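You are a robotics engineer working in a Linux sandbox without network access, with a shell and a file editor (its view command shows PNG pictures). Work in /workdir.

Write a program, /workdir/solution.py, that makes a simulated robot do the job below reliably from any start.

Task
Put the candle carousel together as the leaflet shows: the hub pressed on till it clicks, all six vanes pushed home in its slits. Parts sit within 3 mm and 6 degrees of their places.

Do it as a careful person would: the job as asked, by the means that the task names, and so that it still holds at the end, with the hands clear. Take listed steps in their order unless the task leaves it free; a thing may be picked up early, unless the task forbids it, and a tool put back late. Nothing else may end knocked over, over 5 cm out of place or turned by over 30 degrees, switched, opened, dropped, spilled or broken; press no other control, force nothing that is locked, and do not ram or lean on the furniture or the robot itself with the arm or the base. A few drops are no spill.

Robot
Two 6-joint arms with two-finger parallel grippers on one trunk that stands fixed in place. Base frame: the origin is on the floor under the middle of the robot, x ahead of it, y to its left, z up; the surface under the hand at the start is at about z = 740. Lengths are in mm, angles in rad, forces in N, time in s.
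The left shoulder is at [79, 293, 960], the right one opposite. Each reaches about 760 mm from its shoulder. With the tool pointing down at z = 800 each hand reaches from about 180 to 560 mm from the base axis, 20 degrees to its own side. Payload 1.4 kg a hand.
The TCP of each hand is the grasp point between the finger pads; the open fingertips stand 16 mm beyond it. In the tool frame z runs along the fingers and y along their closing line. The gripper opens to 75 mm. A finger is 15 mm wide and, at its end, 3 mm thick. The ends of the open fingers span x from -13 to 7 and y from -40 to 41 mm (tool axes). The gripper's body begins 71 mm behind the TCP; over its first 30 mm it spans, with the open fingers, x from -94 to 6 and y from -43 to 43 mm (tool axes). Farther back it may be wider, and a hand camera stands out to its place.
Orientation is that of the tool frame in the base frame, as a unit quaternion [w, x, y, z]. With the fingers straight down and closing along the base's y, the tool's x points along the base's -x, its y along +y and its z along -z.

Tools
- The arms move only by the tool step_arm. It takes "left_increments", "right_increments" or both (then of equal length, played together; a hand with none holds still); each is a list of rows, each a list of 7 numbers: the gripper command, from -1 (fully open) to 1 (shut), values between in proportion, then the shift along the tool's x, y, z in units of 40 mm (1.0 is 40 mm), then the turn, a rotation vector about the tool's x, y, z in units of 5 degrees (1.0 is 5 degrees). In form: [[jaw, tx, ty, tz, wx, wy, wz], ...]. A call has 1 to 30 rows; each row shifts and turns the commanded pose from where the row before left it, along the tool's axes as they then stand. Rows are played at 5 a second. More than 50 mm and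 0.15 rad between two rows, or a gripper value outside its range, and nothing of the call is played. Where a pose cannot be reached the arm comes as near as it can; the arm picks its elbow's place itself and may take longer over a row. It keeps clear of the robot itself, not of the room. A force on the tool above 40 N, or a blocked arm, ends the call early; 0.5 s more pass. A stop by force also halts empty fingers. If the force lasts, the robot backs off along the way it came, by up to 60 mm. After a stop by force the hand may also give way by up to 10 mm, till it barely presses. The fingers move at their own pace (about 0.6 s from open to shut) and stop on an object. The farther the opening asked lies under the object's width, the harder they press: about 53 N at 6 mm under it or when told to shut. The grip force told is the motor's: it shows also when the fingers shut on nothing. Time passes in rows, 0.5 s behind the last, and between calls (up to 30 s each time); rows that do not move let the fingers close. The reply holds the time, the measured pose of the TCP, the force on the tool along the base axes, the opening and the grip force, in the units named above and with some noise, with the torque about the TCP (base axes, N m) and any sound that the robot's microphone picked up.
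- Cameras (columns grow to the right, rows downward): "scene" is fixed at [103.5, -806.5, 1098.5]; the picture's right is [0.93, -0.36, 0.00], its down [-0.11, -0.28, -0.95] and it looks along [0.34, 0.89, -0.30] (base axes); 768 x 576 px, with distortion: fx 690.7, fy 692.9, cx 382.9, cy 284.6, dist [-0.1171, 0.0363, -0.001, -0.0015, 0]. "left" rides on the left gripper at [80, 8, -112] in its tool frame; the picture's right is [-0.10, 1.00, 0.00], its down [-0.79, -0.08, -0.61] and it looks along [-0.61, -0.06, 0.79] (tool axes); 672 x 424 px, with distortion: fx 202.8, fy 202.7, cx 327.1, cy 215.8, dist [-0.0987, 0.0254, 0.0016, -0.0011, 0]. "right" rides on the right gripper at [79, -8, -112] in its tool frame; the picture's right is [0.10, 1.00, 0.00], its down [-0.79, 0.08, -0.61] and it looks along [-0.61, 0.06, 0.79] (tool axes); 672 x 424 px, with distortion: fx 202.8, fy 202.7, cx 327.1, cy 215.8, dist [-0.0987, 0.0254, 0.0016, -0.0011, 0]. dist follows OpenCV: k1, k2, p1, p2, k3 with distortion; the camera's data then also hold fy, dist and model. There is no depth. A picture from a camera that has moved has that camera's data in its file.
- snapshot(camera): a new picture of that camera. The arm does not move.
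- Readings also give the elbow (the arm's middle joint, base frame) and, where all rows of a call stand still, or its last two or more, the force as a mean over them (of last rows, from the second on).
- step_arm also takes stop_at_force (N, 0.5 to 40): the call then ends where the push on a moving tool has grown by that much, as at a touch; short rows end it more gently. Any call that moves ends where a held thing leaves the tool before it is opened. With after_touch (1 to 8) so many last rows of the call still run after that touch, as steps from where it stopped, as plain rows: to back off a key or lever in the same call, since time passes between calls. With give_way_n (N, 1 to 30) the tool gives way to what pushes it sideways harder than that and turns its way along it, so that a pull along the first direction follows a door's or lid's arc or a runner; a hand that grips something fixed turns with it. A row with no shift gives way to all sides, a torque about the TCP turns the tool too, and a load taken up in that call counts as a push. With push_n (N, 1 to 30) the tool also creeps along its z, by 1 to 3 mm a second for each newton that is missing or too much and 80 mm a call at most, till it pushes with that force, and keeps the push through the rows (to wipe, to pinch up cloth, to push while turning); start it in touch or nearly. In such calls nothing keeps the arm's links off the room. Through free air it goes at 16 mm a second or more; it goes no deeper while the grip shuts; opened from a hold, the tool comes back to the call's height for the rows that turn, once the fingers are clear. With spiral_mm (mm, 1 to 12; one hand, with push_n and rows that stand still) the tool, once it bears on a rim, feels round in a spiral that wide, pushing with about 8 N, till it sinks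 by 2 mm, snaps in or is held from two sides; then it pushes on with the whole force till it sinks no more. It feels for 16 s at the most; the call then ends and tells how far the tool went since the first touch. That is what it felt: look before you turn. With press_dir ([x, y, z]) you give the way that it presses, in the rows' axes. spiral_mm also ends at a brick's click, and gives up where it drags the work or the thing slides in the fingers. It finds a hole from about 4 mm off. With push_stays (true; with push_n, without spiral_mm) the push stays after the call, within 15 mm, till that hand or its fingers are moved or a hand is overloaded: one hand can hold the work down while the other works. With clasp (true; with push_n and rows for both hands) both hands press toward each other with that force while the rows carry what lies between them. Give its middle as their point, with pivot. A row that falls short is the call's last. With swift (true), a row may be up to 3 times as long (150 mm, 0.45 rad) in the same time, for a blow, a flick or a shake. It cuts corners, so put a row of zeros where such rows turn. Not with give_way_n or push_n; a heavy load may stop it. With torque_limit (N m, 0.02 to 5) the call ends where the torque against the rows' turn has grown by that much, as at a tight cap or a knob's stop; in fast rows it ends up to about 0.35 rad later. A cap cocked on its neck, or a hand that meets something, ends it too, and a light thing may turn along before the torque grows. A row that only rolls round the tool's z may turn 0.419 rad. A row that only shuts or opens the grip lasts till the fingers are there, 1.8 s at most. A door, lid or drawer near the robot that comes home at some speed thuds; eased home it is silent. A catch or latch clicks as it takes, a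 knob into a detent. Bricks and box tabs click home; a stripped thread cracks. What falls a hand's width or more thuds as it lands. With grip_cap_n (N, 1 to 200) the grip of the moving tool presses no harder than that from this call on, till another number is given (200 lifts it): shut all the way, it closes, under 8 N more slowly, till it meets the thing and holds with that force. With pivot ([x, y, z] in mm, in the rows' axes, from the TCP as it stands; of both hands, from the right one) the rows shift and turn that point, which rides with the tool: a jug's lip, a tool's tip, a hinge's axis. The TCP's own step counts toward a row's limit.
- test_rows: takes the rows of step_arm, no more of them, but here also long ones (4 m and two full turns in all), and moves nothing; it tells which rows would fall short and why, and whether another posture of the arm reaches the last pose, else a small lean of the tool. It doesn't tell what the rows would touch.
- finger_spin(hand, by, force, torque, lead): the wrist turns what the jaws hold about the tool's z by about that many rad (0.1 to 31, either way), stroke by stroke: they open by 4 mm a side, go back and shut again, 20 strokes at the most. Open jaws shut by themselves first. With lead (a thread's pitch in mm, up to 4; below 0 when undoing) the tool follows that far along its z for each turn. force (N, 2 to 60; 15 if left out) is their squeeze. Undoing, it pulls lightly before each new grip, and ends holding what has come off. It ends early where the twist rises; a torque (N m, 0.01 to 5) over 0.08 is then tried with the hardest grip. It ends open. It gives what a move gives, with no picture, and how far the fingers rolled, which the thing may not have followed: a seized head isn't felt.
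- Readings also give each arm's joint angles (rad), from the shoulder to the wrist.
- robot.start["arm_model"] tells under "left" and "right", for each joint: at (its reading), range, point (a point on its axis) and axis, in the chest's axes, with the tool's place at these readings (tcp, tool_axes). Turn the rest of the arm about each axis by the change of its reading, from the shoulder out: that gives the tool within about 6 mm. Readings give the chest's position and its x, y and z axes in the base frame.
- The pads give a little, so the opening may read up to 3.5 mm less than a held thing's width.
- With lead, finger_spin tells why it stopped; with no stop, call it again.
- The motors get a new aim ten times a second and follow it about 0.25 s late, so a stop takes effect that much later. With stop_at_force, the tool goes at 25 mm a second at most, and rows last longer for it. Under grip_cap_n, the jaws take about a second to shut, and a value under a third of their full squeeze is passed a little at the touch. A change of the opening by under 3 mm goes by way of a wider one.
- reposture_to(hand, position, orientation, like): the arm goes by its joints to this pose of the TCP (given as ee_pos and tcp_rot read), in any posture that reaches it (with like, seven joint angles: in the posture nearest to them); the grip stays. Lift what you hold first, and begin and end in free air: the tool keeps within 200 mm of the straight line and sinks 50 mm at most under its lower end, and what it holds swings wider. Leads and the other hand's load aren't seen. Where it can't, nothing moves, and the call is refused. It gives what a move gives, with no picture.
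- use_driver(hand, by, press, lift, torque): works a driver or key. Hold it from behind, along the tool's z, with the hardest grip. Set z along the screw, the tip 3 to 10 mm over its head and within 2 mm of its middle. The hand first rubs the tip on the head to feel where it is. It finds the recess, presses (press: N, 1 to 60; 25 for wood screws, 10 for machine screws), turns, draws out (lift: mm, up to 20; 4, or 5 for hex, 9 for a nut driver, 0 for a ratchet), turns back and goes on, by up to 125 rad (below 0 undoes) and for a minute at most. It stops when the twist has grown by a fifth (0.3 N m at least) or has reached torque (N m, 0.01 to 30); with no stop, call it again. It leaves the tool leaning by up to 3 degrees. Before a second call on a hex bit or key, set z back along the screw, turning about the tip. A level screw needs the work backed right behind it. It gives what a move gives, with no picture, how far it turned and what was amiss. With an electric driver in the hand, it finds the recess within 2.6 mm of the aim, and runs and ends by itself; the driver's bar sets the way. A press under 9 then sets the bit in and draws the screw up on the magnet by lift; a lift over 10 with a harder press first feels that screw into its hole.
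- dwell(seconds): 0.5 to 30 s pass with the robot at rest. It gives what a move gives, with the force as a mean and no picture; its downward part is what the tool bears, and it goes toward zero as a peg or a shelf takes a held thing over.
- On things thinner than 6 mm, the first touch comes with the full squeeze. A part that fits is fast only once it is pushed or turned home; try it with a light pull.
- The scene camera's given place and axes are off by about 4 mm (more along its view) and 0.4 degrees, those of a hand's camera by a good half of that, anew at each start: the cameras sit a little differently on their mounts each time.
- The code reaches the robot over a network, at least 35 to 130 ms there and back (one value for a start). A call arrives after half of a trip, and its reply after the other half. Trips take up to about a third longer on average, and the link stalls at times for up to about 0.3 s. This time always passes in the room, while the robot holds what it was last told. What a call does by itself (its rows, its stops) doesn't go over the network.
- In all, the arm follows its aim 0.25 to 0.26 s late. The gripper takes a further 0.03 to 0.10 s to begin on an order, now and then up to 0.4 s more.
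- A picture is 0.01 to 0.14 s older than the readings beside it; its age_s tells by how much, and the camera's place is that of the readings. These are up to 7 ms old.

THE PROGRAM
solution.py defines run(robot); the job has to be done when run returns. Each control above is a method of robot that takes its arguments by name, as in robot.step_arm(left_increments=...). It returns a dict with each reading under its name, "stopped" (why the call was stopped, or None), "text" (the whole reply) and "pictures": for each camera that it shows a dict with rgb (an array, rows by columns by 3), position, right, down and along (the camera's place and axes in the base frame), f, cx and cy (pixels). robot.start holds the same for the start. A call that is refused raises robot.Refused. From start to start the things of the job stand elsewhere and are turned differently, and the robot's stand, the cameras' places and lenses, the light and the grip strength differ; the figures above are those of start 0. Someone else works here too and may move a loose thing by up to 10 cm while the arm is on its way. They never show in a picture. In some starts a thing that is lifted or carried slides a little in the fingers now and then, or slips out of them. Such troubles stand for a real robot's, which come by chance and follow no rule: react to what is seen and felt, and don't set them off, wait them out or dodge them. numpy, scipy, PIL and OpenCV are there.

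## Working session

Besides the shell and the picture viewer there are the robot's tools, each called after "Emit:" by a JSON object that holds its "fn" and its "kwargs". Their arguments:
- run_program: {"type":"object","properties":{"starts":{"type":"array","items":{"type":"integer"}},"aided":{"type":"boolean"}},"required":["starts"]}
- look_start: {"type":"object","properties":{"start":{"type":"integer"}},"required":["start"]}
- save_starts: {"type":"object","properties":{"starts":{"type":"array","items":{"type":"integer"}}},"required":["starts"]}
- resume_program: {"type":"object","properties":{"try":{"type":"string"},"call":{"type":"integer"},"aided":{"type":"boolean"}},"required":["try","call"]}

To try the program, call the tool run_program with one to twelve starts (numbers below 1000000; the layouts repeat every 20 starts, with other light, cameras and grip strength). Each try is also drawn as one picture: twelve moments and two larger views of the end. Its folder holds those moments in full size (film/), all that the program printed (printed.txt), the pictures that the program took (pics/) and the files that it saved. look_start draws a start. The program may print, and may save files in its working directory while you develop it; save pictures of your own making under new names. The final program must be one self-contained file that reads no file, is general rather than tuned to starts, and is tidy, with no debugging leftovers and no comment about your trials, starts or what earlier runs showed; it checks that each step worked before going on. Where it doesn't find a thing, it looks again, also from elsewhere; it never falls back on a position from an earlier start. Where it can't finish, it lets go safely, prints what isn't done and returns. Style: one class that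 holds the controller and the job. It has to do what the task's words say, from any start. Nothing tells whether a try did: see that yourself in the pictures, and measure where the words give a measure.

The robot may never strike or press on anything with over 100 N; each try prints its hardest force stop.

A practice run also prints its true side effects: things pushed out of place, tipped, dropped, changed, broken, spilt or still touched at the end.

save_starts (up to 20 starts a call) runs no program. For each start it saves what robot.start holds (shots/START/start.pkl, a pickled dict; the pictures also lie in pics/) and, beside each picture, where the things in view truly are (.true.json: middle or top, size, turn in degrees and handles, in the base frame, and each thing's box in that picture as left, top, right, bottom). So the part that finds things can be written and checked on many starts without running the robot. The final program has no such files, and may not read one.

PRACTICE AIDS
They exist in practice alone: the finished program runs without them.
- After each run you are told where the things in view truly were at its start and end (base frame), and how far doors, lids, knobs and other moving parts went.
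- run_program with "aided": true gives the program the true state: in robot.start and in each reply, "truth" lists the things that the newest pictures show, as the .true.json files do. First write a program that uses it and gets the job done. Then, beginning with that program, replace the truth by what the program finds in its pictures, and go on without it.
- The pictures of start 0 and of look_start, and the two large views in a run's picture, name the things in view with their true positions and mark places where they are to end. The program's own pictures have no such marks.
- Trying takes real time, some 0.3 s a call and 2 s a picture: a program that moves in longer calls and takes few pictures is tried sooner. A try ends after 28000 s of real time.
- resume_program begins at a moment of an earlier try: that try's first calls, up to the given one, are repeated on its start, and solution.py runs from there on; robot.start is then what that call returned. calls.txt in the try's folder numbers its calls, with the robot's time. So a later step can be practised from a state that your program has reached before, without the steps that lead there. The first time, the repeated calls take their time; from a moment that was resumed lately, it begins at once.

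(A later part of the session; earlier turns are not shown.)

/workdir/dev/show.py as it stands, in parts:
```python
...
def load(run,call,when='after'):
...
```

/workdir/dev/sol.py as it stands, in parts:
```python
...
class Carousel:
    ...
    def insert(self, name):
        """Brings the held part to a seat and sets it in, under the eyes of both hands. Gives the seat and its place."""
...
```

```bash
cd /workdir; grep -E "DONE|insp " runs/015_start0/log.txt | sed -E 's/va\[[^]]*\][-0-9]+\/[0-9]+//g; s/ +/ /g' | cut -c1-200 | tail -50; cat runs/015_start0/printed.txt | tail -20; python3 - <<'E'
import pickle,glob
f=sorted(glob.glob('/workdir/runs/015_start0/lk_*.pkl'))[-1]
import sys; sys.path.insert(0,'/workdir/dev')
d=pickle.load(open(f,'rb'))
for t in d['truth']: print({k:v for k,v in t.items() if k not in('box',)})
E
```

```text
[394 t553] DONE hub [-0.1 -0. 0.4 0.4 0.2 0.4] ar[413 26 824]83/0 hu[414 26 923]-141/0
[494 t764] DONE vane 1 [ 0. 0.1 -0.3 4.6 3.3 0.6] ar[414 26 824]83/0 r53.9 hu[414 26 923]-138/0
[510 t786] DONE vane 1 [ 0. 0.1 0.3 4.3 3.4 -0.3] ar[414 26 824]83/0 r53.1 hu[415 26 923]-105/0
[566 t865] DONE vane 2 [-0. -0. 0.8 2.9 2.9 0.1] ar[415 26 824]83/1 r53.0 r53.8 hu[417 26 923]-48/1
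[609 t930] DONE vane 3 [ 0. 0.2 0.7 4.1 2.8 -0.1] ar[416 26 824]83/2 r53.5 r53.2 r53.2 hu[420 26 923]13/2
[656 t995] NOTDONE vane 4 [0.1 0. 1.7 4.6 3. 0.3] ar[416 26 824]83/1 r53.8 r53.8 r54.1 r53.6 hu[419 26 923]75/2
[678 t1021] DONE vane 4 [ 0.1 0.1 1.4 4.9 3. -0.1] ar[417 26 824]83/2 r53.7 r53.7 r53.6 r52.9 hu[421 26 923]77/2
[741 t1104] DONE vane 5 [0.1 0. 1.1 3.9 2.8 0.2] ar[415 26 824]83/0 r53.4 r54.3 r53.8 r53.8 r53.5 hu[415 27 923]135/0
[792 t1178] DONE vane 6 [-0.1 0.1 0.3 0.1 2.9 0.4] ar[414 26 824]83/0 r53.5 r53.9 r53.8 r53.6 r54.0 r53.2 hu[414 27 923]-170/0
[813 t1212] DONE vane 1 [ 0.1 0. -0.1 1.8 3.2 0.3] ar[415 26 824]83/0 r53.1 r54.7 r53.1 r54.1 r53.9 r53.2 hu[415 26 923]-108/0
[834 t1248] DONE vane 2 [ 0. 0.1 -0.3 2.8 3.2 0.2] ar[415 26 824]83/0 r53.2 r54.3 r53.8 r53.8 r54.4 r52.5 hu[415 27 923]-46/0
[856 t1284] DONE vane 3 [0. 0. 0.6 3.5 3.1 0.3] ar[414 26 824]83/0 r52.8 r54.7 r53.2 r54.1 r53.8 r52.4 hu[414 26 923]13/0
[880 t1319] DONE vane 4 [0. 0.1 0.1 3.7 2.9 0.6] ar[415 26 824]83/0 r53.9 r52.9 r52.9 r54.6 r53.7 r53.7 hu[415 26 923]16/0
[935 t1406] DONE finial [ 0. -0. 0.5 0.2 0.5 -0. ] ar[415 26 824]83/0 fi[415 26 946]-88/0 hu[415 26 923]16/0
[941 t1426] insp spindle [ 0.1 0.1 -0.1 -0.7 -0.3 156.3]
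[941 t1426] insp arch [ 0.1 -0. -0.1 0.3 0.2 -0.1]
[941 t1426] insp candle 1 [-0.5 -0.4 0.1 0.2 0.1 1. ]
[941 t1426] insp candle 2 [ 0.3 -0.8 -0.7 -0.8 0. -0.6]
[941 t1426] insp hub [ 0.2 -0. 0.3 -0. 0.1 0.5]
[941 t1426] insp vane 1 [-0.1 -0.1 0.7 2.8 3.2 0.4]
[941 t1426] insp vane 2 [-0.2 0. 0.1 3.9 3.3 0. ]
[941 t1426] insp vane 3 [-0.2 0.6 1.7 4.9 4. -0.8]
[941 t1426] insp vane 4 [-0.2 0.6 0.8 4.6 3.6 0.6]
[941 t1426] insp vane 5 [-0.3 0.8 1.9 5.3 4. -0.2]
[941 t1426] insp vane 6 [ 0.3 -0.2 0.8 3.7 3. 0.8]
[941 t1426] insp finial [ 0. -0. 0.3 -0.1 0.2 -0. ]
[961 t1455] DONE vane 3 [0. 0.1 0.2 4.8 3.6 0.2] ar[414 26 824]83/0 r52.9 r53.2 r52.6 r54.6 r53.0 r53.7 hu[415 26 923]16/0
[985 t1490] DONE vane 4 [ 0. -0. 0.4 1.4 4.2 0.2] ar[415 26 824]83/0 r53.2 r53.8 r53.1 r54.7 r53.0 r53.2 hu[414 27 923]73/0
[1001 t1516] DONE vane 5 [-0. 0.1 0.2 3.6 3.7 0.5] ar[415 26 824]83/0 r53.2 r53.8 r52.8 r53.5 r53.0 r53.2 hu[415 26 923]73/0
[1007 t1535] insp spindle [ 0.1 0. -0.1 0.4 -0.4 -146. ]
[1007 t1535] insp arch [-0. -0.1 -0.2 0.3 0.1 -0.1]
[1007 t1535] insp candle 1 [-0.4 -0.4 0. 0. -0.1 1. ]
[1007 t1535] insp candle 2 [ 0.2 -0.7 -0.5 -0.8 -0.1 -0.5]
[1007 t1535] insp hub [ 0.2 -0.2 0.3 0. 0.1 0.5]
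[1007 t1535] insp vane 1 [0. 0.1 0.8 5.5 3.3 0.5]
[1007 t1535] insp vane 2 [-0.3 -0.1 1. 5.2 3.6 0.1]
[1007 t1535] insp vane 3 [-0.1 0.3 0. 5.1 3.4 -1.1]
[1007 t1535] insp vane 4 [ 0. 0.1 1.2 2.6 4.2 -0.9]
[1007 t1535] insp vane 5 [0. 0.3 0.8 4.1 3.9 0.8]
[1007 t1535] insp vane 6 [-0.1 0.3 1.1 5.5 3.4 0.1]
[1007 t1535] insp finial [ 0.2 -0. 0.1 0. 0.1 0.1]
calls 1008 sim 1540.3 real 1993
{'name': 'carousel base', 'centre': [415.0, 26.0, 758.0], 'size': [170.0, 170.0, 36.0], 'yaw': -97.0, 'tilt': 0, 'foot_top_z': [740.0, 776.0]}
{'name': 'tree spindle', 'centre': [415.0, 26.0, 835.0], 'size': [68.0, 68.0, 176.0], 'yaw': 73.0, 'tilt': 0, 'foot_top_z': [747.0, 923.0]}
{'name': 'carousel arch', 'centre': [415.0, 26.0, 824.0], 'size': [116.0, 18.0, 148.0], 'yaw': 83.0, 'tilt': 0, 'foot_top_z': [750.0, 898.0]}
{'name': 'finial', 'centre': [416.0, 26.0, 946.0], 'size': [17.0, 17.0, 38.0], 'yaw': -31.0, 'tilt': 0, 'foot_top_z': [927.0, 965.0]}
{'name': 'small candle', 'centre': [351.0, 33.0, 794.0], 'size': [14.0, 14.0, 64.0], 'yaw': 160.0, 'tilt': 0, 'foot_top_z': [762.0, 826.0]}
{'name': 'small candle', 'centre': [478.0, 18.0, 794.0], 'size': [14.0, 14.0, 64.0], 'yaw': -146.0, 'tilt': 0, 'foot_top_z': [762.0, 826.0]}
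{'name': 'carousel vane', 'centre': [380.0, 66.0, 919.0], 'size': [83.0, 32.0, 4.0], 'yaw': 130.0, 'tilt': 35, 'foot_top_z': [904.0, 934.0]}
{'name': 'carousel vane', 'centre': [452.0, -13.0, 919.0], 'size': [83.0, 32.0, 4.0], 'yaw': -47.0, 'tilt': 35, 'foot_top_z': [905.0, 934.0]}
{'name': 'carousel vane', 'centre': [432.0, 76.0, 919.0], 'size': [83.0, 32.0, 4.0], 'yaw': 70.0, 'tilt': 36, 'foot_top_z': [903.0, 934.0]}
{'name': 'carousel vane', 'centre': [399.0, -25.0, 919.0], 'size': [83.0, 32.0, 4.0], 'yaw': -108.0, 'tilt': 35, 'foot_top_z': [904.0, 934.0]}
{'name': 'carousel vane', 'centre': [467.0, 36.0, 919.0], 'size': [83.0, 32.0, 4.0], 'yaw': 10.0, 'tilt': 35, 'foot_top_z': [903.0, 934.0]}
{'name': 'carousel vane', 'centre': [363.0, 15.0, 919.0], 'size': [83.0, 32.0, 4.0], 'yaw': -170.0, 'tilt': 35, 'foot_top_z': [904.0, 934.0]}
{'name': 'slotted hub', 'centre': [415.0, 26.0, 923.0], 'size': [48.0, 55.0, 24.0], 'yaw': 73.0, 'tilt': 0, 'foot_top_z': [911.0, 935.0]}
{'name': 'carousel parts block', 'centre': [388.0, 274.0, 751.0], 'size': [170.0, 240.0, 22.0], 'yaw': -98.0, 'tilt': 0, 'foot_top_z': [740.0, 762.0]}
{'name': 'vane rest', 'centre': [406.0, -250.0, 750.0], 'size': [220.0, 190.0, 20.0], 'yaw': -101.0, 'tilt': 0, 'foot_top_z': [740.0, 760.0]}
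{'name': 'candle carousel leaflet', 'centre': [724.0, -43.0, 873.0], 'size': [420.0, 193.0, 265.0], 'yaw': -98.0, 'tilt': 0, 'foot_top_z': [740.0, 1005.0]}
```

View /workdir/runs/015_start0/film.png

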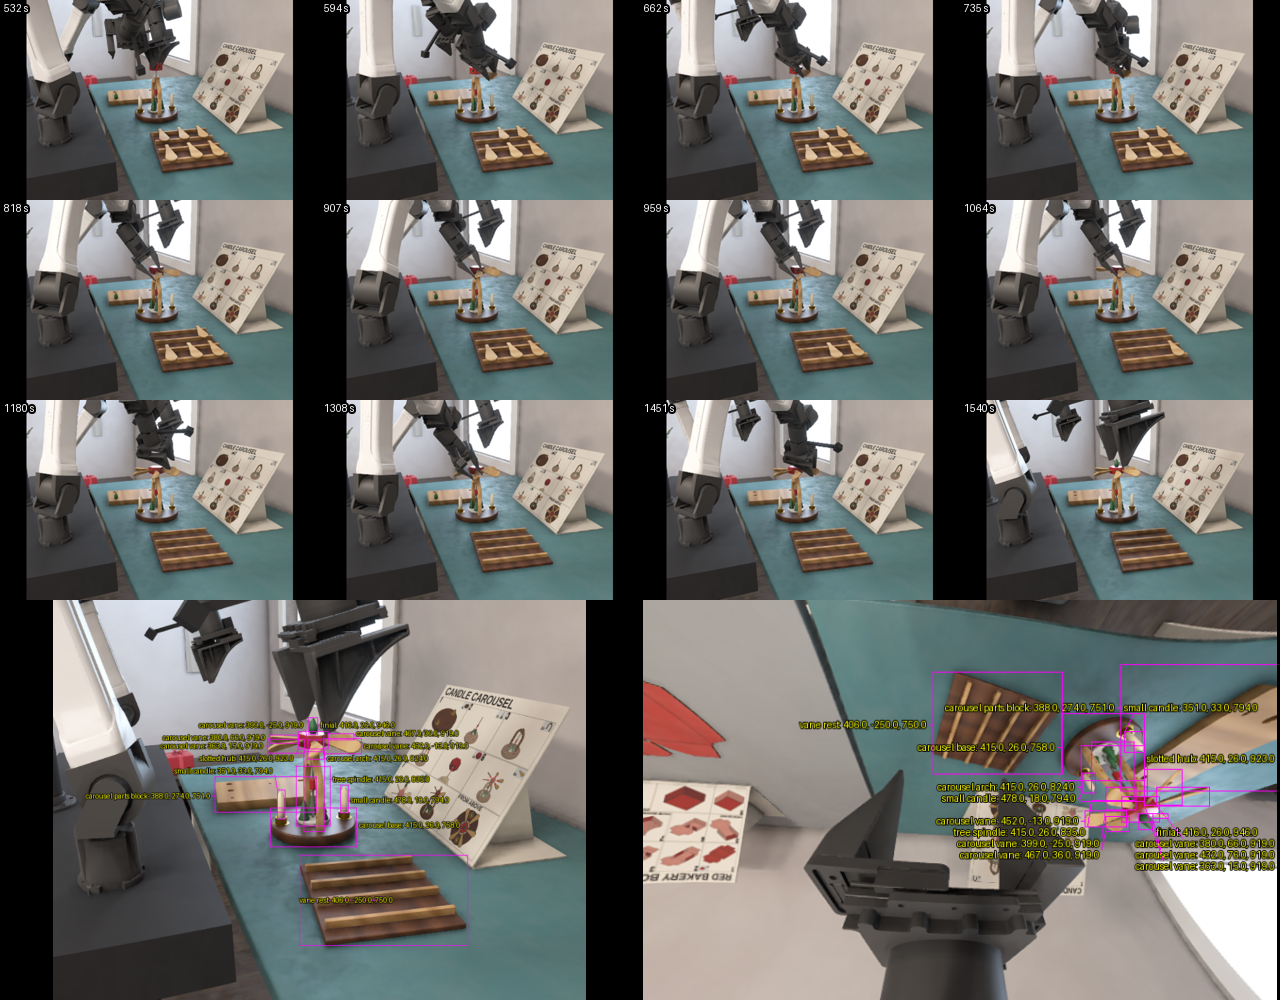

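```bash
cd /workdir; grep -n -E "\] (F|pull|exp) |NOTE" runs/015_start0/log.txt | sed -E 's/ +/ /g' | cut -c1-220; ls v | head -50; ls shots/0 shots/0/pics
```

```text
3:[389 t546] NOTE ['heard: snap']
40:[447 t708] F 3 -2.1 [2.2, -0.1, 0.3] [4.1, 1.1, 0.3] ar[414 27 824]83/0 va[422 -25 923]-82/35r53.6 hu[414 28 923]-142/1
41:[449 t710] F 6 -3.1 [-0.6, -5.4, -1.5] [-6.5, 6.3, -2.2] ar[414 27 824]83/0 va[422 -24 923]-82/35r52.6 hu[414 28 924]-141/1
42:[451 t712] F 10 -4.4 [1.7, -7.7, 0.6] [-1.3, 7.6, -1.0] ar[414 27 824]83/0 va[422 -24 924]-82/35r52.6 hu[414 28 924]-141/1
43:[453 t714] F 14 -5.2 [-0.7, -11.8, 1.3] [-0.2, 11.5, 0.7] ar[414 27 824]83/0 va[422 -24 924]-82/35r52.6 hu[414 28 924]-141/1
44:[455 t716] F 18 -6.7 [3.2, -13.5, 1.2] [-0.5, 13.9, -0.5] ar[414 27 824]83/0 va[422 -24 924]-82/35r52.6 hu[414 28 924]-141/1
45:[457 t718] F 22 -7.3 [-1.2, -18.0, -2.4] [5.3, 13.9, 2.4] ar[414 27 824]83/0 va[422 -24 924]-82/35r52.6 hu[414 28 924]-142/1
46:[459 t720] F 26 -8.3 [-2.3, -22.2, -1.4] [-1.6, 20.3, -1.3] ar[414 27 824]83/0 va[422 -24 924]-82/35r52.6 hu[414 28 924]-141/1
47:[461 t722] F 29 -9.3 [1.4, -22.9, 0.2] [-11.1, 25.0, -2.2] ar[414 27 824]83/0 va[422 -24 924]-82/35r52.6 hu[414 28 924]-141/1
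48:[463 t725] F 22 -6.0 [1.5, -15.5, 2.1] [1.8, 13.4, 1.0] ar[414 26 824]84/0 va[422 -26 923]-82/35r53.6 hu[414 27 924]-141/0
49:[465 t727] F 14 -3.0 [2.6, -8.7, 0.8] [4.3, 7.2, 0.7] ar[414 26 824]84/0 va[422 -26 924]-82/35r52.6 hu[414 26 924]-141/0
50:[467 t729] F 7 -1.3 [-2.4, -6.8, 0.2] [5.7, 3.1, 0.8] ar[414 26 824]84/0 va[422 -26 923]-82/35r52.6 hu[414 26 924]-141/0
51:[469 t731] F 2 -0.3 [1.6, -1.7, 1.8] [-6.9, 2.5, 0.7] ar[414 26 824]84/0 va[422 -26 923]-82/35r53.6 hu[414 27 924]-141/0
52:[471 t733] F 0 0.6 [0.3, 0.3, -0.5] [5.9, -1.0, -0.3] ar[414 26 824]84/0 va[422 -26 923]-81/35r53.6 hu[414 27 923]-141/0
53:[472 t734] pull 2 ar[414 26 824]84/0 va[422 -26 923]-81/35r52.6 hu[414 26 924]-141/0
54:[473 t735] pull 4 ar[414 26 824]84/0 va[422 -26 923]-81/35r52.6 hu[414 26 924]-141/0
55:[474 t736] pull 6 ar[414 26 824]84/0 va[422 -28 923]-81/35r54.6 hu[414 26 924]-141/0
56:[475 t737] pull 8 ar[414 26 824]84/0 va[423 -29 923]-81/35r55.7 hu[414 26 924]-141/0
57:[476 t738] pull 4 ar[414 26 824]84/0 va[423 -29 923]-81/35r55.7 hu[414 26 924]-141/0
58:[477 t739] pull 1 ar[414 26 824]84/0 va[422 -27 923]-81/35r53.6 hu[414 26 924]-141/0
all.png
leaf.png
m.png
o1.txt
o2.txt
out.txt
parts.png
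vanes.png
shots/0:
pics
start.pkl

shots/0/pics:
000_left.json
000_left.png
000_left.true.json
000_right.json
000_right.png
000_right.true.json
000_scene.json
000_scene.png
000_scene.true.json
```

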